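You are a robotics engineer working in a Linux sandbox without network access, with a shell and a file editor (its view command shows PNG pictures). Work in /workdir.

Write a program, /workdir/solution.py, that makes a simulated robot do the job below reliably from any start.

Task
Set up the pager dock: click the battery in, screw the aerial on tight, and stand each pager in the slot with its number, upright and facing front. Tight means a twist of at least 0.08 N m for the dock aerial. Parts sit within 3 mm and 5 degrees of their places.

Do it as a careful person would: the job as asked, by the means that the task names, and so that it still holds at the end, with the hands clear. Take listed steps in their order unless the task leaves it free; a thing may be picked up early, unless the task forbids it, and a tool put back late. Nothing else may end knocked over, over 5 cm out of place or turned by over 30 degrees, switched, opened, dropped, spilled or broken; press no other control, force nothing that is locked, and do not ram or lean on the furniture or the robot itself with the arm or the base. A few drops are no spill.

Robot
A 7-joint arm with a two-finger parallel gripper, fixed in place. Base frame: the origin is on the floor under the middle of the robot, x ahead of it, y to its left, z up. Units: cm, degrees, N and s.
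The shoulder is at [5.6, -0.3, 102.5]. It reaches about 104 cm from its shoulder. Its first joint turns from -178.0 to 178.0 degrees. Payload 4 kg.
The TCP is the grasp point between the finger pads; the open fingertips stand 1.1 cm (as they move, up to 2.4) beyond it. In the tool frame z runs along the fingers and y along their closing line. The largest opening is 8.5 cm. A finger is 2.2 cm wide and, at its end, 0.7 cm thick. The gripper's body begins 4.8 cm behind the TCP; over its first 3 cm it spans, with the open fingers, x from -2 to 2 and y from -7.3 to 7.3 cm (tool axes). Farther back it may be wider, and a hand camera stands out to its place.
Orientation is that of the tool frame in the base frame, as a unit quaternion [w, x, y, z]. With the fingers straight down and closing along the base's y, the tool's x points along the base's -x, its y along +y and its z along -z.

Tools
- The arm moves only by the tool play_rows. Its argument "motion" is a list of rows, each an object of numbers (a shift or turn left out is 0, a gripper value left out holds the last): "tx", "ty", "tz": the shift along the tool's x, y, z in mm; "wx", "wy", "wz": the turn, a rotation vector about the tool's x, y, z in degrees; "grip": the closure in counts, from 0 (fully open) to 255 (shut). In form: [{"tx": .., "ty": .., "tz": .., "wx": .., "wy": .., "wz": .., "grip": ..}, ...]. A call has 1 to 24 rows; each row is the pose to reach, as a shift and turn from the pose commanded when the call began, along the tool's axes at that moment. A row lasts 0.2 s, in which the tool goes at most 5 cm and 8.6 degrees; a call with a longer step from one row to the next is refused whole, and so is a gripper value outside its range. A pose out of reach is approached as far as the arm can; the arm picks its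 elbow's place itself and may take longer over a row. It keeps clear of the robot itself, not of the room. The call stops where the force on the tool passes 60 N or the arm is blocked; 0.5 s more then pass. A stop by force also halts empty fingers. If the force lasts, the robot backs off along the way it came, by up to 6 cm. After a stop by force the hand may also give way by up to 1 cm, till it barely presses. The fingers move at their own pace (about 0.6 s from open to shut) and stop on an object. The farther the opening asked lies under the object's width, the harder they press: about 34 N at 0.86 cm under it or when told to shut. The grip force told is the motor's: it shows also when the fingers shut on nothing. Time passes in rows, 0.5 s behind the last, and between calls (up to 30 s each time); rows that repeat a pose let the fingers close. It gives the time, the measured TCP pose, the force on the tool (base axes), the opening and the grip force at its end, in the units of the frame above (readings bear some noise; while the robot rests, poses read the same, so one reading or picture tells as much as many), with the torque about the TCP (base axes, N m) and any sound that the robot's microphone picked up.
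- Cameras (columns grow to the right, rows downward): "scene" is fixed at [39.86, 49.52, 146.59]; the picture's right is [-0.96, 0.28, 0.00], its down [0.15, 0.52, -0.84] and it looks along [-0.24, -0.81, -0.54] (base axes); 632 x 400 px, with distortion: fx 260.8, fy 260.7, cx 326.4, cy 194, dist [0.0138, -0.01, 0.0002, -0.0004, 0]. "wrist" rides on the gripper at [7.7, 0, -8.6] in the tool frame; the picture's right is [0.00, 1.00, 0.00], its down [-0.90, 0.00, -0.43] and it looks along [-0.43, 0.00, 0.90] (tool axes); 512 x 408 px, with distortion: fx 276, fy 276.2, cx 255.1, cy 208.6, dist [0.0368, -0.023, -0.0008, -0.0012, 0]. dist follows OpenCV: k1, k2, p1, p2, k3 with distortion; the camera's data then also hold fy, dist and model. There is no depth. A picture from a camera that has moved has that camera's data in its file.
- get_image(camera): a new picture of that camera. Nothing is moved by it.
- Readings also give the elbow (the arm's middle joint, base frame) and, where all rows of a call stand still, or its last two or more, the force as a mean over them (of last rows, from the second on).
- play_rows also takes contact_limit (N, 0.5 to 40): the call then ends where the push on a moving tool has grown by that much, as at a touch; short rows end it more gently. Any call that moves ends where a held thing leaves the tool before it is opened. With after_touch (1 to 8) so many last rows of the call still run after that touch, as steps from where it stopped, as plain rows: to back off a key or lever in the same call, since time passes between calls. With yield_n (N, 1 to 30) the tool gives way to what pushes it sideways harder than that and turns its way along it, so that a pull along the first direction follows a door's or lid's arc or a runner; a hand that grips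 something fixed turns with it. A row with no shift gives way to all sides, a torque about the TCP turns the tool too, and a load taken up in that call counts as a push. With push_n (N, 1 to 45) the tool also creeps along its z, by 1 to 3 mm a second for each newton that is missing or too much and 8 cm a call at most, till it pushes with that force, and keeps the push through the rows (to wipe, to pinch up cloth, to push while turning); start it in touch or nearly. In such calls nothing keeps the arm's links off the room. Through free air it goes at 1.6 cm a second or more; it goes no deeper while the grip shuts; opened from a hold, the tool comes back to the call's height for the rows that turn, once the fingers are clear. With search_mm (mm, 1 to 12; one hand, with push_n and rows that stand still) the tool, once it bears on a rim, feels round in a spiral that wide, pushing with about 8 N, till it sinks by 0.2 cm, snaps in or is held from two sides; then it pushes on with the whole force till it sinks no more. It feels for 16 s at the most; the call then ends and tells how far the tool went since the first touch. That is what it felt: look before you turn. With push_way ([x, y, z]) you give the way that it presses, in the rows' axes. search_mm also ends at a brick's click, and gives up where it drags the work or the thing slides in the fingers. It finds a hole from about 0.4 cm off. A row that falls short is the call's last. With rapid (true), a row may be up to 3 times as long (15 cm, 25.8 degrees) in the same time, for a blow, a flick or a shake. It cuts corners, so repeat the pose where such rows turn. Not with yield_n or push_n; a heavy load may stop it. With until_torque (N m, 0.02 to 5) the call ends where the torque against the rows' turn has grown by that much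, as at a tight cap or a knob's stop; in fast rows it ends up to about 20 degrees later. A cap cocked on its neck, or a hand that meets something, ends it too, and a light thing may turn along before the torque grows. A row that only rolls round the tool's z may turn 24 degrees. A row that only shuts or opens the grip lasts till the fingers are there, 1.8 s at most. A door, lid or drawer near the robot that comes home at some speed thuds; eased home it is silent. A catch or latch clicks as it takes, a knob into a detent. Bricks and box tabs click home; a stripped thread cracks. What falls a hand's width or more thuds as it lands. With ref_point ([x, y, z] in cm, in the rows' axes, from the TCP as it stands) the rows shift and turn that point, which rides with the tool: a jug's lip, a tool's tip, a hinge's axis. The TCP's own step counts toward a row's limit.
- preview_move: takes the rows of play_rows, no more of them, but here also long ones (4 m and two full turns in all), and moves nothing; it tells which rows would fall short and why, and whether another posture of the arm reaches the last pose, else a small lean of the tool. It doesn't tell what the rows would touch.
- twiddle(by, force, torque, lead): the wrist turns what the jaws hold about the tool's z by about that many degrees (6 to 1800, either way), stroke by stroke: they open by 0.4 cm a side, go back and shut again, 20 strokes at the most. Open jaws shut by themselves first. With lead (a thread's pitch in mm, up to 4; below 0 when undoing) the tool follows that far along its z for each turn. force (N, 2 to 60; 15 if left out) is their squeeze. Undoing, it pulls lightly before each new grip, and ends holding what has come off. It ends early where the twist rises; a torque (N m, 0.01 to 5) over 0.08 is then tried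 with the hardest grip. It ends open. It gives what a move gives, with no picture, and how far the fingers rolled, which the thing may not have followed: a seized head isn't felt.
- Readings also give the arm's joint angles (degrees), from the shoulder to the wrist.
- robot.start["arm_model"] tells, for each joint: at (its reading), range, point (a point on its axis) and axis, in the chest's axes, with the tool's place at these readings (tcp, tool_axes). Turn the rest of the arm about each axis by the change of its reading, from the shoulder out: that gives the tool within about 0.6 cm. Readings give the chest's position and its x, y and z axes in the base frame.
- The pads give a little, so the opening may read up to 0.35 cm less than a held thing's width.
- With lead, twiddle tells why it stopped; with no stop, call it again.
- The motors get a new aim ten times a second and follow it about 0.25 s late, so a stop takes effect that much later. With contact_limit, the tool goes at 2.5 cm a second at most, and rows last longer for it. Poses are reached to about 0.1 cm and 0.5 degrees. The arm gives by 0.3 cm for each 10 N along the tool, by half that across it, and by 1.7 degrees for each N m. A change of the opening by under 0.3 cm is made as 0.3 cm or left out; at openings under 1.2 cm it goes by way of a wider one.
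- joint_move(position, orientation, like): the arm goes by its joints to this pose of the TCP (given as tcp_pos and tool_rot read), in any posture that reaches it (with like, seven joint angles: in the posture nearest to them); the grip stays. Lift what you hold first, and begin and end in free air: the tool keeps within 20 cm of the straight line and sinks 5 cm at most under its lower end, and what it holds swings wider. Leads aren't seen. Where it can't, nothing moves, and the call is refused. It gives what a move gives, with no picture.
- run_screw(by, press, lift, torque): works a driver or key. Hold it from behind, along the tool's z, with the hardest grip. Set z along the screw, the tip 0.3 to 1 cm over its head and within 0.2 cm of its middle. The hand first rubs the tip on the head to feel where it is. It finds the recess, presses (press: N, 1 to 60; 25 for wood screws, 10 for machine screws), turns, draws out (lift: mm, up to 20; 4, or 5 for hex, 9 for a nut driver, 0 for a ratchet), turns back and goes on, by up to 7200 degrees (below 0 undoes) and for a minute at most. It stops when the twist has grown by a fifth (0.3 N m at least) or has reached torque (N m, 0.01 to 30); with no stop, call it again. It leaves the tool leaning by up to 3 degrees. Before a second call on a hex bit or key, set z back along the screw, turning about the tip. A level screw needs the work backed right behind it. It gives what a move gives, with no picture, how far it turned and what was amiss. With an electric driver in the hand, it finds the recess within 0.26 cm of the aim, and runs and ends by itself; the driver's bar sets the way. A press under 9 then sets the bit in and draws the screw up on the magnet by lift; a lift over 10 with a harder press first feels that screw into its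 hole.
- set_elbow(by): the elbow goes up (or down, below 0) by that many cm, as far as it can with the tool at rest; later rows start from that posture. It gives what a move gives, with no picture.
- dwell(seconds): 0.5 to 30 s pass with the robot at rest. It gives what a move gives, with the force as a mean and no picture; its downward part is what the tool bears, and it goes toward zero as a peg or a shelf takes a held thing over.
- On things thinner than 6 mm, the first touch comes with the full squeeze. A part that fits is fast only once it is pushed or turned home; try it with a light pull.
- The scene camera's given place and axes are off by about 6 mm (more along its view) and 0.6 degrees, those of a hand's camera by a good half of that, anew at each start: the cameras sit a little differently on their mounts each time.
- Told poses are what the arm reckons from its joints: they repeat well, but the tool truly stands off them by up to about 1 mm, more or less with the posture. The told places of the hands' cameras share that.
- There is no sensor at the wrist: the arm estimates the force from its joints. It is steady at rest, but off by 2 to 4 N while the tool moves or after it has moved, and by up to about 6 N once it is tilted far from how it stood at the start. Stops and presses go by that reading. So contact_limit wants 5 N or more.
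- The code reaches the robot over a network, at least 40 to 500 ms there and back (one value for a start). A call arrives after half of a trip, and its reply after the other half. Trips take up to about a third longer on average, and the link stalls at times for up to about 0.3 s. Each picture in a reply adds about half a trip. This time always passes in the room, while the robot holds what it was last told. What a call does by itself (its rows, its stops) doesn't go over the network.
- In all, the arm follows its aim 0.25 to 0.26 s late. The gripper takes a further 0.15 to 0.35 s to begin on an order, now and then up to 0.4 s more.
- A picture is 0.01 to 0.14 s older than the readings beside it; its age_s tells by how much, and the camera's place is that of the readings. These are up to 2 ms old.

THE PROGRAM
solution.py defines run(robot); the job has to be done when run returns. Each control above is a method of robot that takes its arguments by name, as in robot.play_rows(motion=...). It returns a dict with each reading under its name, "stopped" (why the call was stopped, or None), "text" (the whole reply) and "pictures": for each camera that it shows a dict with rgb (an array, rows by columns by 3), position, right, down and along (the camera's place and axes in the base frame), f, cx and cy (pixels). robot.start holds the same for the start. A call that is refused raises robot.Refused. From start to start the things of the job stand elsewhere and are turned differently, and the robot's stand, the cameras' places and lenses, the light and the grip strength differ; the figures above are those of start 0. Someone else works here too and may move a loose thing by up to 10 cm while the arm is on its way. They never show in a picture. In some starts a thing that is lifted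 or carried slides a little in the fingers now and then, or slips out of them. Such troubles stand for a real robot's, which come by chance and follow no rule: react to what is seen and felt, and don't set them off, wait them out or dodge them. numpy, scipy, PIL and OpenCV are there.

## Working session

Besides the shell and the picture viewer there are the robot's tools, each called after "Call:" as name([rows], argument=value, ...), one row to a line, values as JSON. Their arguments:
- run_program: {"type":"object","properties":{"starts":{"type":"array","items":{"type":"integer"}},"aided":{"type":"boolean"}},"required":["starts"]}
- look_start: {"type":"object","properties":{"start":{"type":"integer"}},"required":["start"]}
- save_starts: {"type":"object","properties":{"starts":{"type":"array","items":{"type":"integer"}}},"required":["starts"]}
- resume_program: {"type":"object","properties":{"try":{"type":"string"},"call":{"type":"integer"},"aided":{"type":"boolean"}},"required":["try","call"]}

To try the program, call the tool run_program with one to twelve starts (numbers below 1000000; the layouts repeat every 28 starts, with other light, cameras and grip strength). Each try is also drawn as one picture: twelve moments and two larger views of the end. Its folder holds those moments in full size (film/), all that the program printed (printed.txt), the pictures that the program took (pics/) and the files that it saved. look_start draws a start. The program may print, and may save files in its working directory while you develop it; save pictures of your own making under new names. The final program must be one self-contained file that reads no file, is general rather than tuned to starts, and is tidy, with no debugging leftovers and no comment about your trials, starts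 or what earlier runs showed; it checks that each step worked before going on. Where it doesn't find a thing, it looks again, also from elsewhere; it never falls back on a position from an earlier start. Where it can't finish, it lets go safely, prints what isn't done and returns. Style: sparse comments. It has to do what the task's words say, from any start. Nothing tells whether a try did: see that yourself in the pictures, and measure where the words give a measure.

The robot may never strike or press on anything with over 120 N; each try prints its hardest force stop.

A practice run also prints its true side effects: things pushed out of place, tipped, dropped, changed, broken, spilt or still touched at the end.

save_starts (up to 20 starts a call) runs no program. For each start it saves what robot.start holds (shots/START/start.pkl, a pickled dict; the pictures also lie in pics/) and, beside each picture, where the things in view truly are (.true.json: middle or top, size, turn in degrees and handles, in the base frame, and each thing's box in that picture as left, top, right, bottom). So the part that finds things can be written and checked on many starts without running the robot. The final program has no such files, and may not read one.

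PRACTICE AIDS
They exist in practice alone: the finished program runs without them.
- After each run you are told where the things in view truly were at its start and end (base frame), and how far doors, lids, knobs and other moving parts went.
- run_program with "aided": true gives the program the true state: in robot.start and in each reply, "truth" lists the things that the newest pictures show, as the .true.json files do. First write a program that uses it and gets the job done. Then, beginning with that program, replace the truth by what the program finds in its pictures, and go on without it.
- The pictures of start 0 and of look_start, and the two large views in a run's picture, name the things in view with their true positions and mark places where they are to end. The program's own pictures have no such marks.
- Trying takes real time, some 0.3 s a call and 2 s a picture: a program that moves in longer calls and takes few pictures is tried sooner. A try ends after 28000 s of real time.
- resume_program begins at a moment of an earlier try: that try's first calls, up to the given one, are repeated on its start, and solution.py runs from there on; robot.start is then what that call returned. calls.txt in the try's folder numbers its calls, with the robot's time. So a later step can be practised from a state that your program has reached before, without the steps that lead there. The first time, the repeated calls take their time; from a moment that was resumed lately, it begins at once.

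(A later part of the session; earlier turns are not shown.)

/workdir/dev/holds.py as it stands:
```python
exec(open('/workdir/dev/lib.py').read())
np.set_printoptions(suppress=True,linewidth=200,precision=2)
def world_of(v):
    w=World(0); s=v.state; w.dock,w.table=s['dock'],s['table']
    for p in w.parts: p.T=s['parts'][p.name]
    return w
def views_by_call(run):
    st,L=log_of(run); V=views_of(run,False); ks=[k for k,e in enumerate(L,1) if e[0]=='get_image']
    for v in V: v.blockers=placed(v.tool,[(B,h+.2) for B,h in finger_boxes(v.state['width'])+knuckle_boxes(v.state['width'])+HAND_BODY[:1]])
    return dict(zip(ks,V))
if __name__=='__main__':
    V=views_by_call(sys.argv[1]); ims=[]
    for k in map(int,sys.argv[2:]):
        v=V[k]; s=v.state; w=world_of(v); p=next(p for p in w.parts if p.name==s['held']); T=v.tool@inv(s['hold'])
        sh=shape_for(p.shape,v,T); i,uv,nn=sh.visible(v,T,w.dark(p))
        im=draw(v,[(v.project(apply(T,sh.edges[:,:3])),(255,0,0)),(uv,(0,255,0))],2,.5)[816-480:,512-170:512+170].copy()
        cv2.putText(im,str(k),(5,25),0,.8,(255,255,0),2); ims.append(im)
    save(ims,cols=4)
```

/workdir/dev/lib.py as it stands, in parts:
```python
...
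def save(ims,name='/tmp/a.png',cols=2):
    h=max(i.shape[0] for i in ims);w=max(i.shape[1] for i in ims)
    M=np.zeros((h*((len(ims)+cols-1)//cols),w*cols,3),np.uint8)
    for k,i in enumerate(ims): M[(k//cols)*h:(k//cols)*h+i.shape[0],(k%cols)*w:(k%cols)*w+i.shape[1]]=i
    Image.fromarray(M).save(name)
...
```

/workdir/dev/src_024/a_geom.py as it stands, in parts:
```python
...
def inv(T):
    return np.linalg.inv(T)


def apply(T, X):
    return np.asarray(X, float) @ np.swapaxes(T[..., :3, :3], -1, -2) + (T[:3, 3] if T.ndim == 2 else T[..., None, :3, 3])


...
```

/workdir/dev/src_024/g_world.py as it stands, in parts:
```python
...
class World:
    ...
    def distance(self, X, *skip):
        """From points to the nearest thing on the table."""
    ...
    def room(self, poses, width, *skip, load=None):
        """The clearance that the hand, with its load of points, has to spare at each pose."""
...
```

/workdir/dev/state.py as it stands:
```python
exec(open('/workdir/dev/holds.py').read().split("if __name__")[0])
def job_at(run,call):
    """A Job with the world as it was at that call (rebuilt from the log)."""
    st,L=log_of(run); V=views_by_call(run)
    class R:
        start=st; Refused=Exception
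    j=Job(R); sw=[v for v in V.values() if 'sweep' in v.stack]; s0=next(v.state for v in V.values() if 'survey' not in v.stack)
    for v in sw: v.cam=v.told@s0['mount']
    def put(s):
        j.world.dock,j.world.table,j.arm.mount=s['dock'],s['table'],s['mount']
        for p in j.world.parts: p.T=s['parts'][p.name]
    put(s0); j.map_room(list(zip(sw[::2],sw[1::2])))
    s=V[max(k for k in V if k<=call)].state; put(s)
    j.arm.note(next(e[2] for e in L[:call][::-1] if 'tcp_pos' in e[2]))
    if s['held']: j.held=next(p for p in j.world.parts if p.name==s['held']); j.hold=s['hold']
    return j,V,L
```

```bash
cd /workdir; ulimit -v 2800000; cat > /tmp/h.py <<'EOF'
import os; os.environ['UPTO']='337'
exec(open('/workdir/dev/state.py').read())
j,V,L=job_at('024_start121',334); w=j.world; s=V[336].state
for p in w.parts: p.T=s['parts'][p.name]
print({p.name:None if p.T is None else np.round(apply(inv(w.dock),p.T[:3,3]),1).tolist() for p in w.parts}); j.held=None
a,b=np.array(L[333][2]['joint angles']),np.array(L[334][2]['joint angles'])
P,links=j.arm.kin.links(np.linspace(a,b,40)); print('room',j.room(P)); print('links',w.distance(links[:,4:]).min(1))
p2=w.pagers[2]; p2.T=w.dock@p2.seats[0]; print('room with pager 2',j.room(P)); print(apply(inv(w.dock),P[::3,:3,3]).T); print(P[::3,2,2])
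save([V[k].rgb for k in (328,336)],cols=2)
EOF
timeout 300 python /tmp/h.py
```

```text
{'battery': [-3.0, 7.5, 3.4], 'aerial': [5.5, 7.7, 2.5], 'pager 1': [3.4, -17.6, 0.8], 'pager 2': None, 'pager 3': [-3.6, -1.0, 6.7], 'pager 4': [-3.6, 2.4, 6.8], 'pager 5': [16.3, -6.1, 0.8], 'pager 6': [-23.0, -18.3, 0.8], 'pager 7': [3.6, -1.0, 6.7], 'pager 8': [3.6, 2.4, 6.8]}
room [3.   3.   3.   3.   3.   3.   3.   3.   3.   3.   3.   3.   3.   3.   3.   3.   3.   3.   3.   3.   3.   3.   3.   2.97 2.91 2.86 2.91 2.99 3.   3.   3.   3.   3.   3.   3.   3.   3.   3.   3.
 3.  ]
links [9. 9. 9. 9. 9. 9. 9. 9. 9. 9. 9. 9. 9. 9. 9. 9. 9. 9. 9. 9. 9. 9. 9. 9. 9. 9. 9. 9. 9. 9. 9. 9. 9. 9. 9. 9. 9. 9. 9. 9.]
room with pager 2 [2.26 2.45 2.75 3.   3.   3.   3.   3.   3.   3.   3.   3.   3.   3.   3.   3.   3.   3.   3.   3.   3.   3.   3.   2.97 2.91 2.86 2.91 2.99 3.   3.   3.   3.   3.   2.66 2.77 3.   3.   3.   3.
 3.  ]
[[ -3.54  -8.39 -12.57 -15.93 -18.4  -19.91 -20.45 -20.04 -18.74 -16.6  -13.73 -10.22  -6.2   -1.81]
 [ -6.3   -5.    -4.27  -3.98  -3.99  -4.15  -4.35  -4.49  -4.52  -4.45  -4.3   -4.15  -4.12  -4.34]
 [ 15.45  15.3   15.2   15.11  15.01  14.9   14.81  14.8   14.92  15.24  15.81  16.67  17.84  19.32]]
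[-0.43 -0.47 -0.51 -0.56 -0.61 -0.66 -0.72 -0.77 -0.82 -0.87 -0.91 -0.94 -0.97 -0.98]
```

View /tmp/a.png

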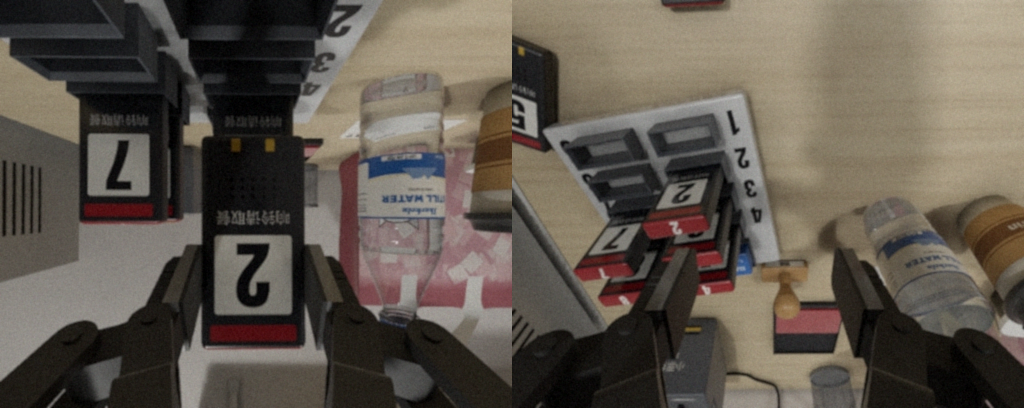

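```bash
cd /workdir; ls; wc -l src/*; cat dev/mk.sh; cat src/f_robot.py
```

```text
dev
pics
runs
shots
solution.py
src
start0
tab.py
  140 src/a_geom.py
  108 src/b_arm.py
  170 src/c_view.py
  169 src/d_parts.py
  364 src/e_find.py
  125 src/f_robot.py
  307 src/g_world.py
  590 src/h_job.py
 1973 total
#!/bin/sh
cd /workdir
if [ $# -eq 0 ]; then cat src/[a-z]_*.py | grep -v '^ *log(' > solution.py; else cat src/[a-z]_*.py "$@" > solution.py; fi
python -m py_compile solution.py && rm -rf __pycache__
# ---------------------------------------------------------------- the robot's controls

def between(A, B, s):
    v = offset(A, B)
    return A @ nudge(v * s)


def route_poses(route, step, swing):
    """Poses along straight legs, at most step (cm) and swing (degrees) apart, without the first."""
    out = []
    for A, B in zip(route, route[1:]):
        d, a = apart(A, B)
        n = max(1, int(np.ceil(max(d / step, a / swing) - 1e-6)))
        out += [between(A, B, (k + 1) / n) for k in range(n)]
    return out


def counts(width):
    return int(round(np.clip(255 * (1 - width / FULL_OPEN), 0, 255)))


class Arm:
    def __init__(self, robot):
        self.robot, self.kin, self.mount, self.snaps, self.view = robot, Kinematics(robot.start), np.eye(4), 0, None
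        self.note(robot.start)
        self.lens = inv(self.T) @ View(robot.start["pictures"]["wrist"]).told

    def note(self, reply, goal=None, touching=False):
        """Takes in a reply; tells whether the goal was reached. The aim is the pose that rows count from."""
        w, x, y, z = reply["tool_rot"]
        self.T = pose(Rotation.from_quat([x, y, z, w]).as_matrix(), reply["tcp_pos"])
        self.q, self.force = np.array(reply["joint angles"]), np.array(reply["wrist_force"])
        self.width, self.reply = reply["width"], reply
        self.aim = self.T
        self.snaps += any(line.startswith("heard") and "snap" in line for line in reply["text"].splitlines())
        if goal is None or "now the measured one" in reply["text"]:
            return False
        sag = self.T[2, 3] - goal[2, 3]
        if within(self.T, raised(goal, sag), 0.4 if touching else 0.2, 1.8):
            self.aim = raised(goal, sag * (abs(sag) > 0.1))
        return not reply["stopped"] and within(self.T, goal, 0.5, 2)

    def check_stop(self):
        if self.reply["stopped"]:
            raise Trouble("the arm " + self.reply["stopped"].split(";")[0])

    def look(self):
        view = self.view = View(self.robot.get_image(camera="wrist")["pictures"]["wrist"], self.mount)
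        self.T = view.tool = view.told @ inv(self.lens)
        hand = finger_boxes(self.width) + knuckle_boxes(self.width) + HAND_BODY[:1]
        view.blockers = placed(self.T, [(B, h + 0.2) for B, h in hand])
        return view

    def rows(self, poses):
        keys = ("tx", "ty", "tz", "wx", "wy", "wz")
        return [dict(zip(keys, (offset(self.aim, P) * [10, 10, 10, 1, 1, 1]).tolist())) for P in poses]

    def reaches(self, route):
        poses = route_poses([self.aim, *route], 100, 100)
        return not self.robot.preview_move(motion=self.rows(poses)).get("would fall short")

    def glide(self, *route, step=2.0, swing=6.0, **options):
        """Goes along straight legs; tells whether the last pose was reached."""
        poses = route_poses([self.aim, *route], step, swing)
        for _ in range(4 + len(poses) // 24):
            piece, width = poses[:24], self.width
            if self.note(self.robot.play_rows(motion=self.rows(piece), **options), piece[-1], bool(options)):
                poses = poses[24:]
            elif "held" in (self.reply["stopped"] or "") and abs(self.width - width) < 0.3:
                poses = poses[np.argmin([np.dot(apart(self.T, P), (1 / step, 1 / swing)) for P in piece]):]
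            else:
                break
            if not poses:
                return True
        return False

    def steer(self, *route, width=None):
        """Rows round something fixed, which may hold the tool off its aim."""
        poses = route_poses([self.aim, *route], 2, 8) or [self.aim]
        rows = self.rows(poses) if width is None else [{"grip": counts(width)}]
        self.note(self.robot.play_rows(motion=rows))
        if self.reply["stopped"] or not within(self.T, poses[-1], 1.0, 4):
            raise Trouble("the hand can't follow its way")
        self.aim = poses[-1]

    def settle(self, T):
        for _ in range(2):
            if not within(self.aim, T, 0.03, 0.3):
                self.lower(T, 14, 0.4)
        if not within(self.T, T, 0.4, 2):
            raise Trouble("the hand can't line up")

    def rise(self, h):
        return self.glide(raised(self.aim, h), step=1)

    def lower(self, T, force=7, step=0.2):
        return self.glide(T, step=step, contact_limit=force)

    def grip(self, width):
        for _ in range(2):
            self.note(self.robot.play_rows(motion=[{"grip": counts(width)}]), self.aim, True)
            if not self.reply["stopped"]:
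                break

    def push(self, force, T):
        rows, down = self.rows([T] * 7), (-self.aim[2, :3]).tolist()
        self.note(self.robot.play_rows(motion=rows, push_n=force, push_way=down), T, True)

    def press(self, forces, unloaded):
        """Pushes down ever harder until something snaps, giving way to the sideways strain that this brings; then eases off."""
        start, snaps = self.aim, self.snaps
        for force in forces:
            self.push(force, shift(*GIVE * (self.force - unloaded)[:2]) @ self.aim)
            if self.snaps > snaps or self.reply["stopped"]:
                break
        self.push(3, raised(start, (self.aim - start)[2, 3]))

    def swing_to(self, T, like):
        x, y, z, w = Rotation.from_matrix(T[:3, :3]).as_quat()
        try:
            return self.note(self.robot.joint_move(position=T[:3, 3].tolist(), orientation=[w, x, y, z], like=like.tolist()), T)
        except self.robot.Refused:
            return False
```

```bash
cd /workdir; cat src/h_job.py
```

```text
# ---------------------------------------------------------------- moving about and looking

CAMERA_DOWN = turn(x=180)  # looking down, the picture's top towards +y


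class Scout:
    def __init__(self, robot):
        self.arm = Arm(robot)
        self.world = World(self.arm.T[2, 3] - 3)
        self.plan = Planner(self.world, self.arm.kin)
        self.goal, self.held, self.hold = None, None, None  # hold: the tool's pose in the held part's frame

    def room(self, poses):
        load = None if self.held is None else apply(inv(self.hold), self.held.points)
        room = self.world.room(poses, self.arm.width, self.held, load=load)
        if self.world.table is not None:
            points = hand_points(round(self.arm.width, 1))[0] if load is None else load
            room = np.minimum(room, apply(np.reshape(poses, (-1, 4, 4)), points)[..., 2].min(1) - self.world.table)
        return room

    def clear(self, A, B, least):
        return self.room([A] + route_poses([A, B], 1.0, 3.0)).min() >= least

    def lifts(self, target, heights):
        """Pairs of poses above the tool and the target, with a free way up and down."""
        start = self.arm.T
        low, ends = min(start[2, 3], target[2, 3]), np.minimum(self.room([start, target]), 0)
        for h in heights if ends[1] > -0.3 else ():
            A, B = [raised(T, max(0, low + h - T[2, 3])) for T in (start, target)]
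            if not (self.clear(start, A, ends[0] - 0.4) and self.clear(B, target, ends[1] - 0.1)):
                return
            yield A, B

    def follow(self, *route):
        if all(within(self.arm.aim, T, 0.03, 0.3) for T in route):
            return True
        if not self.arm.glide(*route):
            self.arm.check_stop()
        return within(self.arm.T, route[-1], 0.6, 3)

    def travel(self, target, *onward):
        """Goes to the target over whatever is in the way, in a posture that serves the onward poses too."""
        ways = (self.by_joints, self.by_rows) if self.held is None else (self.by_rows, self.by_joints)
        return (any(way(least, target, *onward) for least in (1.7, 0.6) for way in ways)
                or (bool(onward) and self.travel(target, *onward[:len(onward) // 2])))

    def reach(self, target, *onward):
        """Travels to the target, if need be by way of an open place."""
        if self.travel(target, *onward):
            return True
        spots = apply(self.world.dock, list(itertools.product((0, -8, 8), (-16, -8), (14, 20))))
        for like in (self.arm.T, target):
            poses = np.array([pose(like[:3, :3], p) for p in spots])
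            cost = np.where(self.room(poses) > 2.5, self.plan.strain(poses), np.inf)
            if any(self.travel(poses[i]) for i in np.argsort(cost)[:4] if cost[i] < 6) and self.travel(target, *onward):
                return True
        return False

    def by_rows(self, least, target, *onward):
        arm = self.arm
        for A, B in self.lifts(target, (0, 2, 4, 7, 10, 14, 19, 25, 32)):
            bend = arm.kin.bend(arm.kin.postures(route_poses([arm.T, A, B, target], 1.5, 4))[0])
            if self.clear(A, B, least) and (least < 1 or bend.min() > min(6, bend[0] - 1, bend[-1] - 1)):
                return arm.reaches([A, B, target, *onward]) and self.follow(A, B, target)
        return False

    def by_joints(self, least, target, *onward):
        for A, B in self.lifts(target, (0, 4, 8, 12, 17, 24, 32)):
            posture = self.posture(least, A, B, target, *onward) if self.room([A, B]).min() > 1.3 * least else None
            if posture is not None:
                self.follow(A)
                if self.swings(self.arm.q, posture, least) and self.arm.swing_to(B, posture):
                    return self.follow(target)
                self.arm.check_stop()
        return False

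    def posture(self, least, start, *poses):
        """Joint angles for the first of the poses that lead on well to the others, or None."""
        arm = self.arm
        q, cost = arm.kin.postures(np.array(poses))
        total = cost[-1]
        for k in reversed(range(len(poses) - 1)):
            total = cost[k] + (total + np.abs(q[k][:, None] - q[k + 1]).max(-1) / 60).min(1)
        total = total + np.abs(q[0] - arm.q).max(1) / 200
        now = arm.kin.near(start, arm.q)
        return next((q[0, i] for i in np.argsort(total)[:8] if total[i] < total.min() + 1.5 and self.swings(now, q[0, i], least)), None)

    def swings(self, q, goal, least):
        """Whether the joints can go straight from one posture to the other."""
        poses, links = self.arm.kin.links(np.linspace(q, goal, 8 + int(np.abs(goal - q).max() / 2.5)))
        way = poses[:, :3, 3]
        stray = cKDTree(np.linspace(way[0], way[-1], 30)).query(way)[0].max()
        sink = way[[0, -1], 2].min() - way[:, 2].min()
        return stray < 18 and sink < 4.5 and self.room(poses).min() > least and self.world.distance(links[:, 4:]).min() > 6

    def look_at(self, spot, distance, side=0, tilt=10, rolls=(0, 180, 90, -90)):
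        """A picture of the spot from about that distance and side of the dock, or None."""
        arm, facing = self.arm, heading(self.world.dock[:3, 0])
        options = np.array(list(itertools.product((0, 4, 9, 15), (0, 25, -25, 55, -55), (0, -12, 12, -25), rolls)))
        poses = np.array([shift(*spot) @ turn(z=facing + side + a) @ turn(x=tilt + b) @ shift(z=distance + d) @ turn(z=roll)
                          @ turn(x=-10) @ CAMERA_DOWN @ inv(arm.lens) for d, a, b, roll in options])
        cost = np.abs(options) @ [1 / 4, 1 / 30, 1 / 15, 0] + [apart(arm.T, T)[1] / 90 for T in poses] + self.plan.strain(poses)
        order = np.argsort(cost)[:min(80, np.isfinite(cost).sum())]
        for T in poses[order][self.room(poses[order]) > 2][:4] if len(order) else ():
            if self.travel(T):
                return arm.look()
        return None

    def find_dock(self):
        arm, world = self.arm, self.world
        seen = [T[:3, 3] for T, _ in find_pagers(View(arm.robot.start["pictures"]["wrist"]))]
        bearing = heading((np.mean(seen, 0) if seen else arm.T[:3, 3]) - arm.kin.shoulder)
        height = max(arm.T[2, 3] + 4, np.median(seen, 0)[2] + 35) if seen else arm.T[2, 3] + 13
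        for side, lean in itertools.product((0, -25, 25, -55, 55, -90, 90), (35, 20)):
            T = shift(*arm.kin.shoulder[:2], height) @ turn(z=bearing + side - 90) @ shift(y=42) @ turn(x=lean) @ HAND_DOWN
            if not self.travel(T):
                continue
            view = arm.look()
            seen += [T[:3, 3] for T, _ in find_pagers(view)]
            dock = find_dock(view, np.median(seen, 0)[2] - 0.75) if seen else None
            if dock is not None:
                world.dock, world.table = dock, dock[2, 3]
                return view
        raise Trouble("the dock isn't to be seen")

    def sweep(self, y=-7):
        """Pairs of pictures, a step apart, of the table all round the dock, from high above."""
        pairs = []
        stations = ((-20, 0), (-3, 0), (5, 25), (12, 0))
        for x, tilt in stations[::1 if apply(inv(self.world.dock), self.arm.T[:3, 3])[0] < -4 else -1]:
            T = self.world.dock @ shift(x, y, 43) @ turn(x=tilt) @ CAMERA_DOWN @ inv(self.arm.lens)
            if self.travel(T):
                first = self.arm.look()
                if self.arm.glide(self.arm.T @ shift(y=4.5)):
                    pairs.append((first, self.arm.look()))
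        if not pairs:
            raise Trouble("the hand can't get above the dock")
        return pairs

    def recalibrate(self, views):
        arm, world = self.arm, self.world
        lying = [p.T for p in world.pagers.values() if p.T is not None and p.T[2, 2] > 0.9999]
        mount, dock, share = calibrate(views, world.dock, lying, arm.mount)
        if share < 0.4:
            raise Trouble("the pictures of the dock don't agree")
        for part in world.parts:
            part.T = None if part.T is None else raised(part.T, dock[2, 3] - world.table)
        arm.mount, world.dock, world.table = mount, dock, dock[2, 3]
        for view in views:
            view.cam, view.pagers = view.told @ mount, None

    def survey(self):
        world = self.world
        views = [self.find_dock()]
        pairs = self.sweep()
        views += [view for pair in pairs for view in pair]
        self.recalibrate(views)
        self.identify(views)
        self.map_room(pairs)
        middle = apply(world.dock, (0, -3, 3))
        close = [self.look_at(middle, 25, side, tilt, [roll]) for side, tilt, roll in ((40, 15, 0), (-40, 15, 0), (0, 20, 180))]
        views += [view for view in close if view]
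        self.recalibrate(views)
        self.identify(views)
        self.search(world.parts, apply(world.dock, (0, -17, 0)))
        self.map_room(pairs)

    def map_room(self, pairs):
        world = self.world
        world.map_room(sum(pairs, ()), np.concatenate([standing_points(a, b, world.table, world.boxes()) for a, b in pairs]))

    def identify(self, views):
        """Gives their poses to the loose pagers whose labels show, and to the parts that are missing."""
        world, groups = self.world, []
        for view in views:
            view.pagers = find_pagers(view, world.table) if view.pagers is None else view.pagers
            for T, digits in view.pagers:
                group = next((g for g in groups if apart(g[0][0], T)[0] < 2), None)
                if group is None:
                    groups.append(group := [])
                group.append((T, digits, view))
        groups = [g for g in groups if len(g) > 1 or g[0][0][2, 2] > 0.9999]
        scores = np.reshape([np.mean([f[1] for f in g], 0) for g in groups], (-1, 8))
        for i, n in zip(*linear_sum_assignment(-scores)):
            part, T = world.pagers[n + 1], max((f[0] for f in groups[i]), key=lambda T: T[2, 2])
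            if not part.seated and scores[i, n] > max(0.8, scores[i].max() - 0.05):
                part.T = refine([f[2] for f in groups[i]], PAGER_FACE, T, FLAT if T[2, 2] > 0.9999 else FREE)[0]
        for part, finder in ((world.battery, find_battery), (world.aerial, find_aerial)):
            if part.T is None:
                part.T = finder(views, world)

    def search(self, parts, near):
        """Looks round a spot, and then all round the dock, until the parts are found."""
        world, views = self.world, []
        near = np.r_[near[:2], world.table]
        stations = [(near, 0, 12), (near, 60, 28), (near, -60, 28), (near, 160, 25)]
        for tilt, side in ((15, 0), (30, 40)):
            spots = apply(world.dock, [(x, y, 0) for x in (-26, -9, 9, 20) for y in (-16, 2)])
            stations += [(p, side * np.sign(x), tilt) for p, x in zip(spots, apply(inv(world.dock), spots)[:, 0])]
        for spot, side, tilt in stations:
            if all(p.T is not None for p in parts):
                return
            view = self.look_at(spot, 29, side, tilt)
            if view is None:
                continue
            views.append(view)
            if len(views) > 1:
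                self.identify(views[-3:])
            missing = [p for p in parts if p.T is None]
            seeing = [w for w in views if w.sees(spot[None])[0]][-5:]
            for part in missing if len(seeing) > 2 else ():
                if part.number is None or sum(p.number is not None for p in missing) == 1:
                    part.T = find_stray(seeing, part, world, spot)

    def fit_dock(self, view, guess):
        """Fits the dock, as it stands with its parts in it, from a guess."""
        if self.held is not None:
            self.held.T = view.tool @ inv(self.hold)
        move, parts = guess @ inv(self.world.dock), [p for p in self.world.parts if p.T is not None]
        others = [b for p in parts for b in placed(move @ p.T if p.seated else p.T, p.boxes)]
        return refine([view], DOCK, guess, FLAT, (8, 5, 3, 2, 2), others)

    def refit_dock(self, view):
        world = self.world
        T, share = self.fit_dock(view, world.dock)
        if share < 0.5:
            guesses, fits = [find_dock(view, world.table, 0.3)], [(T, share + 0.1)]
            for P, digits in find_pagers(view):
                slot = shift(*P[:2, 3], world.table) @ turn(z=heading(P[:3, 0]))
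                guesses.append(slot @ inv(shift(*SLOTS[digits.argmax() + 1])) if P[2, 1] > 0.9 else None)
            T, share = max(fits + [self.fit_dock(view, G) for G in guesses if G is not None], key=lambda f: f[1])
        log("dock", np.round(offset(world.dock, T)[[0, 1, 5]], 2), round(share, 2))
        if share < 0.45:
            return False
        T = between(world.dock, T, np.clip(np.dot(apart(world.dock, T), (1, 0.2)) / 0.4, 0.4, 1))
        for part in world.parts:
            if part.seated:
                part.T = T @ inv(world.dock) @ part.T
        world.dock = T
        return True

    def dock_views(self, spot):
        """Pictures of a spot on the dock from several sides; the dock is refitted to each."""
        for distance, side, tilt in ((25, 0, 27), (25, 45, 30), (37, 0, 24), (25, -45, 30), (25, 0, 10)):
            view = self.look_at(apply(self.world.dock, spot), distance, side, tilt)
            if view is not None and self.refit_dock(view):
                yield view

    def check_dock(self):
        if next(self.dock_views(4 * UP), None) is None:
            raise Trouble("the dock isn't to be seen")

    def inspect(self, part):
        """Gives how far the part stands above its seat; None if it isn't there."""
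        world = self.world
        for view in self.dock_views(part.seats[0][:3, 3] * [0.5, 0.5, 0] + 4 * UP):
            S = world.dock @ part.seats[0]
            T, share = max((refine([view], part.shape, raised(S, h), (0.1, 0.1, 0.5, 2, 2, 0), (6, 4, 2, 2), world.dark(part))
                            for h in np.arange(-0.2, part.lead + 0.3, 0.6)), key=lambda f: f[1])
            log("seat", part.name, np.round(offset(pose(world.dock[:3, :3], S[:3, 3]), pose(T[:3, :3] @ part.seats[0][:3, :3].T, T[:3, 3])), 2), round(share, 2))
            height, named = T[2, 3] - S[2, 3], part.number in (None, read_digit(view, T).argmax() + 1)
            if share > 0.8 and named and height > -0.7 and within(raised(S, height), T, 0.35, 5):
                return height
        return None

    def locate(self, part, near):
        """Finds out whether the part is in its seat, and where it is if not."""
        was, part.T, part.seated = part.T, None, False
        by_seat = np.linalg.norm((near - apply(self.world.dock, part.seats[0][:3, 3]))[:2]) < 5
        height = self.inspect(part) if by_seat else None
        S = self.world.dock @ part.seats[0]
        if height is None:
            self.search([part], near)
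        else:
            part.T = raised(S, height)
        if part.T is not None:
            part.seated = part.T[2, 3] < S[2, 3] + 0.28 and within(S, part.T, 0.35 if height is None else 1, 5)
            part.sure = was is not None and within(was, part.T, 0.5, 5)


# ---------------------------------------------------------------- the job

HOPS = [(0, 0), (0, 0), (0, 0.13), (0, -0.13), (0.12, 0), (-0.12, 0), (0, 0.26), (0, -0.26),
        (0.18, 0.18), (-0.18, -0.18), (0.18, -0.18), (-0.18, 0.18), (0, 0)]
PRESSES = (13, 20, 27, 35, 43)


class Job(Scout):
    def __init__(self, robot):
        super().__init__(robot)
        self.width, self.source, self.unloaded, self.clicked = None, None, None, False

    def sight(self, part):
        """Refits the part below the open fingers."""
        view, spins = self.arm.look(), part is self.world.aerial and part.T[2, 2] > 0.9
        T, share = refine([view], part.shape, part.T, (1, 1, 0, 0, 0, 0 if spins else 5), (8, 5, 3, 2), self.world.dark(part))
        log("sight", np.round(offset(part.T, T)[[0, 1, 5]], 2), round(share, 2))
        if share > (0.55 if part.T[2, 2] > 0.9 else 0.4):
            part.T = T
        elif not part.sure:
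            raise Trouble(f"the {part.name} isn't where it was")

    def reach_for(self, part, T, width, *onward):
        """Brings the open fingers above the tool pose T."""
        opening = self.plan.opening(part, T, width)
        if self.arm.width > opening + 0.3:
            self.arm.grip(opening)
        if not self.reach(raised(T, HOVER), T, *onward):
            raise Trouble(f"no way to the {part.name}")
        if self.arm.width < opening - 0.2:
            self.arm.grip(opening)

    def come_down(self, T):
        arm = self.arm
        if not arm.lower(T, 8, 0.25):
            if arm.T[2, 3] > T[2, 3] + 0.3:
                raise Trouble("the fingers met something")
            arm.rise(0.2)

    def pick(self, part, grasp, S):
        arm = self.arm
        T, place = part.T @ grasp.G, S @ grasp.G
        self.goal = T
        self.reach_for(part, T, grasp.width, raised(T, 4), raised(place, 6), place)
        for h in (2.2, 0):
            self.sight(part)
            if self.world.room([part.T @ grasp.G], arm.width, part)[0] < -0.15:
                raise Trouble(f"the {part.name} lies too close to something")
            self.come_down(raised(part.T @ grasp.G, h))
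        arm.grip(0)
        self.held, self.hold, self.width, self.source = part, inv(part.T) @ arm.T, grasp.width, arm.T
        part.sure = False
        self.check_grip()
        arm.rise(3.5)
        self.check_hold()

    def check_grip(self):
        if abs(self.arm.width - self.width) > 0.5:
            raise Trouble(f"the {self.held.name} isn't in the fingers")

    def check_hold(self):
        """Sees how the part lies in the fingers; tells whether it has slid. The aerial, dark on dark, goes by feel."""
        self.check_grip()
        view, part = self.arm.look(), self.held
        if part is self.world.aerial:
            return False
        was, dark = view.tool @ inv(self.hold), self.world.dark(part)
        shape, turning = shape_for(part.shape, view, was), np.ones(6)
        if part.number and abs(unit(apply(inv(was), view.eye))[2]) < GRAZING:
            shape, turning[4] = Shape(shape.marks, solids=shape.solids), 0.1
        if len(shape.visible(view, was, dark)[0]) < 14:
            log("hold blind")
            return False
        falling = view.tool @ turn(y=np.degrees(np.arctan2(-view.tool[2, 0], -view.tool[2, 2])))
        tight, loose = (0.07, 0.05, 0.2, 0.5, 1, 0.5), (0.15, 0.05, 0.3, 0.5, 4, 0.5)
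        steps = [np.eye(6)[k] * s * (0.5, 0, 0.5, 0, 8)[k] for k, s in ((0, 0), *itertools.product((0, 2, 4), (-1, 1)))]
        grid = [(x, 0, z, 0, a, 0) for x, z, a in itertools.product(*[np.linspace(-r, r, 5) for r in (1.4, 1.4, 30)])]
        T, best = was, 0.45
        for starts, slack, enough, lead in ((steps[:1], tight, 0.96, 0), (steps, loose, 0.6, 0.06), (grid, loose, 0, 0.25)):
            fits = [refine([view], shape, view.tool @ nudge(v) @ inv(self.hold), slack * turning, (7, 4, 2, 2), dark, falling, 1.0)
                    for v in starts * turning]
            found = max(fits, key=lambda f: f[1] - 0.03 * np.dot(apart(was, f[0]), (1, 0.1)))
            T, best = found if found[1] > best + lead else (T, best)
            if best > enough:
                break
        moved = np.linalg.norm(view.project(apply(T, part.points)) - view.project(apply(was, part.points)), axis=1)
        slid = np.percentile(moved, 75) > 2.2 or not within(was, T, 0.25, 1.5)
        log("hold", np.round(offset(was, T), 2), round(best, 2), round(np.percentile(moved, 75), 1))
        if slid:
            self.hold = inv(T) @ view.tool
        return slid

    def height(self, S):
        self.check_grip()
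        return (self.arm.T @ inv(self.hold) - S)[2, 3]

    def let_go(self, T):
        part, self.held = self.held, None
        self.arm.grip(self.plan.opening(part, self.arm.T, self.width))
        part.T = T
        self.arm.rise(HOVER)

    def carry(self, S, height):
        """Brings the held part that far above the pose S."""
        self.goal = S @ self.hold
        if not self.reach(raised(S @ self.hold, height + 2), S @ self.hold):
            raise Trouble(f"no way to the place for the {self.held.name}")
        self.check_hold()

    def line_up(self, S, height):
        if self.world.room([S @ self.hold], self.width + SPARES[-1], self.held)[0] < -0.25:
            raise Trouble(f"the {self.held.name} has slid too far in the fingers")
        self.arm.settle(raised(S @ self.hold, height))

    def put_down(self, S):
        self.carry(S, 1.5)
        self.line_up(S, 1.5)
        self.arm.lower(raised(S @ self.hold, -0.2))
        if self.height(S) > 0.4:
            self.check_hold()
            if self.height(S) > 1.0:
                raise Trouble(f"something is in the way of the {self.held.name}")
        self.let_go(S)

    def drag(self, part):
        arm, (start, end) = self.arm, self.plan.drag(part)
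        part.drags += 1
        arm.grip(0)
        if not self.reach(raised(start, HOVER), start, end):
            raise Trouble(f"no way to the {part.name}")
        arm.lower(raised(start, -1.0), 6)
        arm.glide(end @ inv(start) @ arm.aim, step=0.3, push_n=8, push_way=(-arm.aim[2, :3]).tolist())
        self.withdraw()
        self.locate(part, end[:3, 3])

    def fetch(self, part):
        """Takes the part so that it can go into its seat, and gives that seat."""
        for regrasps in range(7):
            if part.T is None:
                break
            move = self.plan.next_move(part, regrasps)
            if move is None:
                self.drag(part)
                continue
            log("move", part.name, move.final, np.round(move.grasp.G[:3, 2:].T, 1).tolist())
            self.pick(part, move.grasp, self.world.dock @ move.to if move.final else move.to)
            if move.final:
                return move.to
            self.put_down(move.to)
        raise Trouble(f"couldn't get hold of the {part.name} the right way")

    def insert(self, part, push, stride=1.0):
        """Feels for the seat in small hops until the push tells that the part is in; then lets it go."""
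        seat = self.fetch(part)
        above, touches = part.lead + 1.0, []
        self.carry(self.world.dock @ seat, above)
        if self.fit_dock(self.arm.view, self.world.dock)[1] < 0.35:
            self.check_dock()
            self.carry(self.world.dock @ seat, above)
        S = self.world.dock @ seat
        for hop in HOPS:
            aim = self.world.dock @ shift(*np.multiply(hop, stride)) @ seat
            for _ in range(3):
                slid = bool(touches) and self.check_hold()
                self.line_up(aim, above)
                if not slid:
                    break
            self.unloaded = self.arm.force
            self.arm.lower(raised(aim @ self.hold, -0.2), step=0.13)
            touches.append(self.height(S))
            log("touch", hop, round(self.height(S), 2))
            if touches[-1] > part.lead + 1.5:
                raise Trouble(f"something is in the way of the {part.name}")
            if push(S, touches):
                log("in", round(self.height(S), 2))
                part.seated = True
                return self.let_go(S)
            above = max(part.lead, *touches) + 0.55
            self.arm.rise(above - self.height(S))
        raise Trouble(f"the {part.name} doesn't go into its place")

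    def click_home(self, S, touches):
        snaps = self.arm.snaps
        self.arm.press(PRESSES, self.unloaded)
        self.clicked = self.arm.snaps > snaps
        return self.clicked or self.height(S) < max(0.1, touches[-1] - 0.4)

    def thumb(self, part):
        """Presses the battery down with the shut fingertips."""
        arm, T = self.arm, self.plan.poke(part)
        self.goal = T
        arm.grip(0)
        if not self.reach(raised(T, 3), T):
            raise Trouble(f"no way to the {part.name}")
        unloaded, snaps = arm.force, arm.snaps
        arm.lower(raised(T, -0.6))
        arm.press(PRESSES, unloaded)
        self.clicked = self.clicked or arm.snaps > snaps
        self.withdraw()
        self.locate(part, part.T[:3, 3])

    def rest_on_stud(self, S, touches):
        return touches[-1] < max(0.22, max(touches) - 0.25)

    def slide_home(self, S, touches):
        for _ in range(3):
            if 0.2 < self.height(S) < self.held.lead - 0.3:
                self.arm.lower(raised(self.arm.aim, -self.height(S) - 0.15), 9, 0.13)
        return self.height(S) < self.held.lead - 0.8

    def tighten(self, part):
        """Turns the aerial stroke by stroke, until it is home and the fingers slip on it."""
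        arm, poses, twists = self.arm, self.plan.stroke(part), []
        self.goal = poses[0]
        self.reach_for(part, poses[0], 2.2, *poses)
        self.come_down(poses[0])
        depth = THREAD[0] - THREAD[1]
        for turns in np.arange(0, depth / PITCH + 3, (len(poses) - 1) / 24):
            stroke = [raised(T, -min(PITCH * turns, depth)) for T in poses]
            arm.steer(*stroke[:None if turns else 1][::-1])
            arm.steer(width=0)
            if abs(arm.width - 2.2) > 0.3:
                raise Trouble("the aerial isn't in the fingers")
            for i in range(1, len(stroke), 2):
                arm.steer(*stroke[i:i + 2])
                twists.append(arm.reply["torque"][2])
            arm.steer(width=3.2)
            if turns > depth / PITCH + 0.2 and np.mean(twists[-6:]) > np.median(twists) + TIGHT * 1.5:
                break
        else:
            if np.mean(twists[-18:]) < np.median(twists) + TIGHT:
                raise Trouble("the aerial isn't tight yet")
        log("twists", np.round(np.mean(np.reshape(twists, (-1, len(stroke) // 2)), 1), 2))
        arm.rise(HOVER + 1)
        self.locate(part, part.T[:3, 3])
        if not part.seated or part.T[2, 3] > self.world.table + THREAD[1] + depth / 2:
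            raise Trouble("the aerial hasn't gone down its thread")

    def fit_part(self, part):
        world = self.world
        if not part.seated:
            ways = {world.battery: (self.click_home,), world.aerial: (self.rest_on_stud, 1.6)}
            self.insert(part, *ways.get(part, (self.slide_home,)))
            self.locate(part, part.T[:3, 3])
        if part.seated and part is world.battery and not self.clicked:
            self.thumb(part)
        if part.seated and part is world.aerial:
            self.tighten(part)
        part.done = part.seated

    def withdraw(self):
        """Puts back what is held, and lifts the hand clear; tells whether something was lost on the way."""
        arm, lost = self.arm, False
        if self.held is not None:
            arm.grip(0)
            lost = arm.width < 0.4
            if not lost:
                with contextlib.suppress(Trouble):
                    within(arm.T, self.source, 1, 5) or self.reach(raised(self.source, 3), self.source)
                arm.lower(raised(arm.aim, min(0, self.source[2, 3] - arm.T[2, 3]) - 0.2))
                self.width = arm.width
                self.let_go(arm.T @ inv(self.hold))
        elif arm.width > 0.4 and arm.reply["gripper_force"] > 5:
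            arm.grip(arm.width + 1)
        self.held = None
        if self.world.table is not None and arm.T[2, 3] < self.world.table + 16:
            arm.rise(self.world.table + 17 - arm.T[2, 3])
        arm.grip(FULL_OPEN)
        return lost

    def place(self, part):
        near, cramped = apply(self.world.dock, part.seats[0][:3, 3]) if part.T is None else None, False
        for attempt in range(10):
            try:
                if near is not None:
                    self.check_dock()
                    self.locate(part, near)
                if part.T is None or part.done:
                    return
                near = None
                if cramped or attempt == 5:
                    self.map_room(self.sweep(-4 - attempt % 3))
                self.fit_part(part)
            except (Trouble, self.arm.robot.Refused) as trouble:
                print(f"Trouble: {trouble}.")
                log("TROUBLE", trouble)
                here, lost = self.arm.T, self.withdraw()
                near = (here if lost or part.T is None else part.T)[:3, 3]
                part.failed += [] if lost or self.goal is None else [self.goal]
                if cramped and isinstance(trouble, Cramped):
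                    return
                cramped = isinstance(trouble, Cramped)

    def work(self):
        world = self.world
        self.survey()
        for part in 2 * ([world.battery, world.aerial] + [world.pagers[n] for n in (4, 8, 3, 7, 2, 6, 1, 5)]):
            self.place(part)
        self.travel(raised(self.arm.T, 8))


def run(robot):
    job = Job(robot)
    try:
        job.work()
    except Exception as error:
        print(f"Stopped: {error}.")
    job.withdraw()
    missing = [p.name for p in job.world.parts if not p.done]
    print(f"Not done: {', '.join(missing)}." if missing else "The dock is set up.")
```

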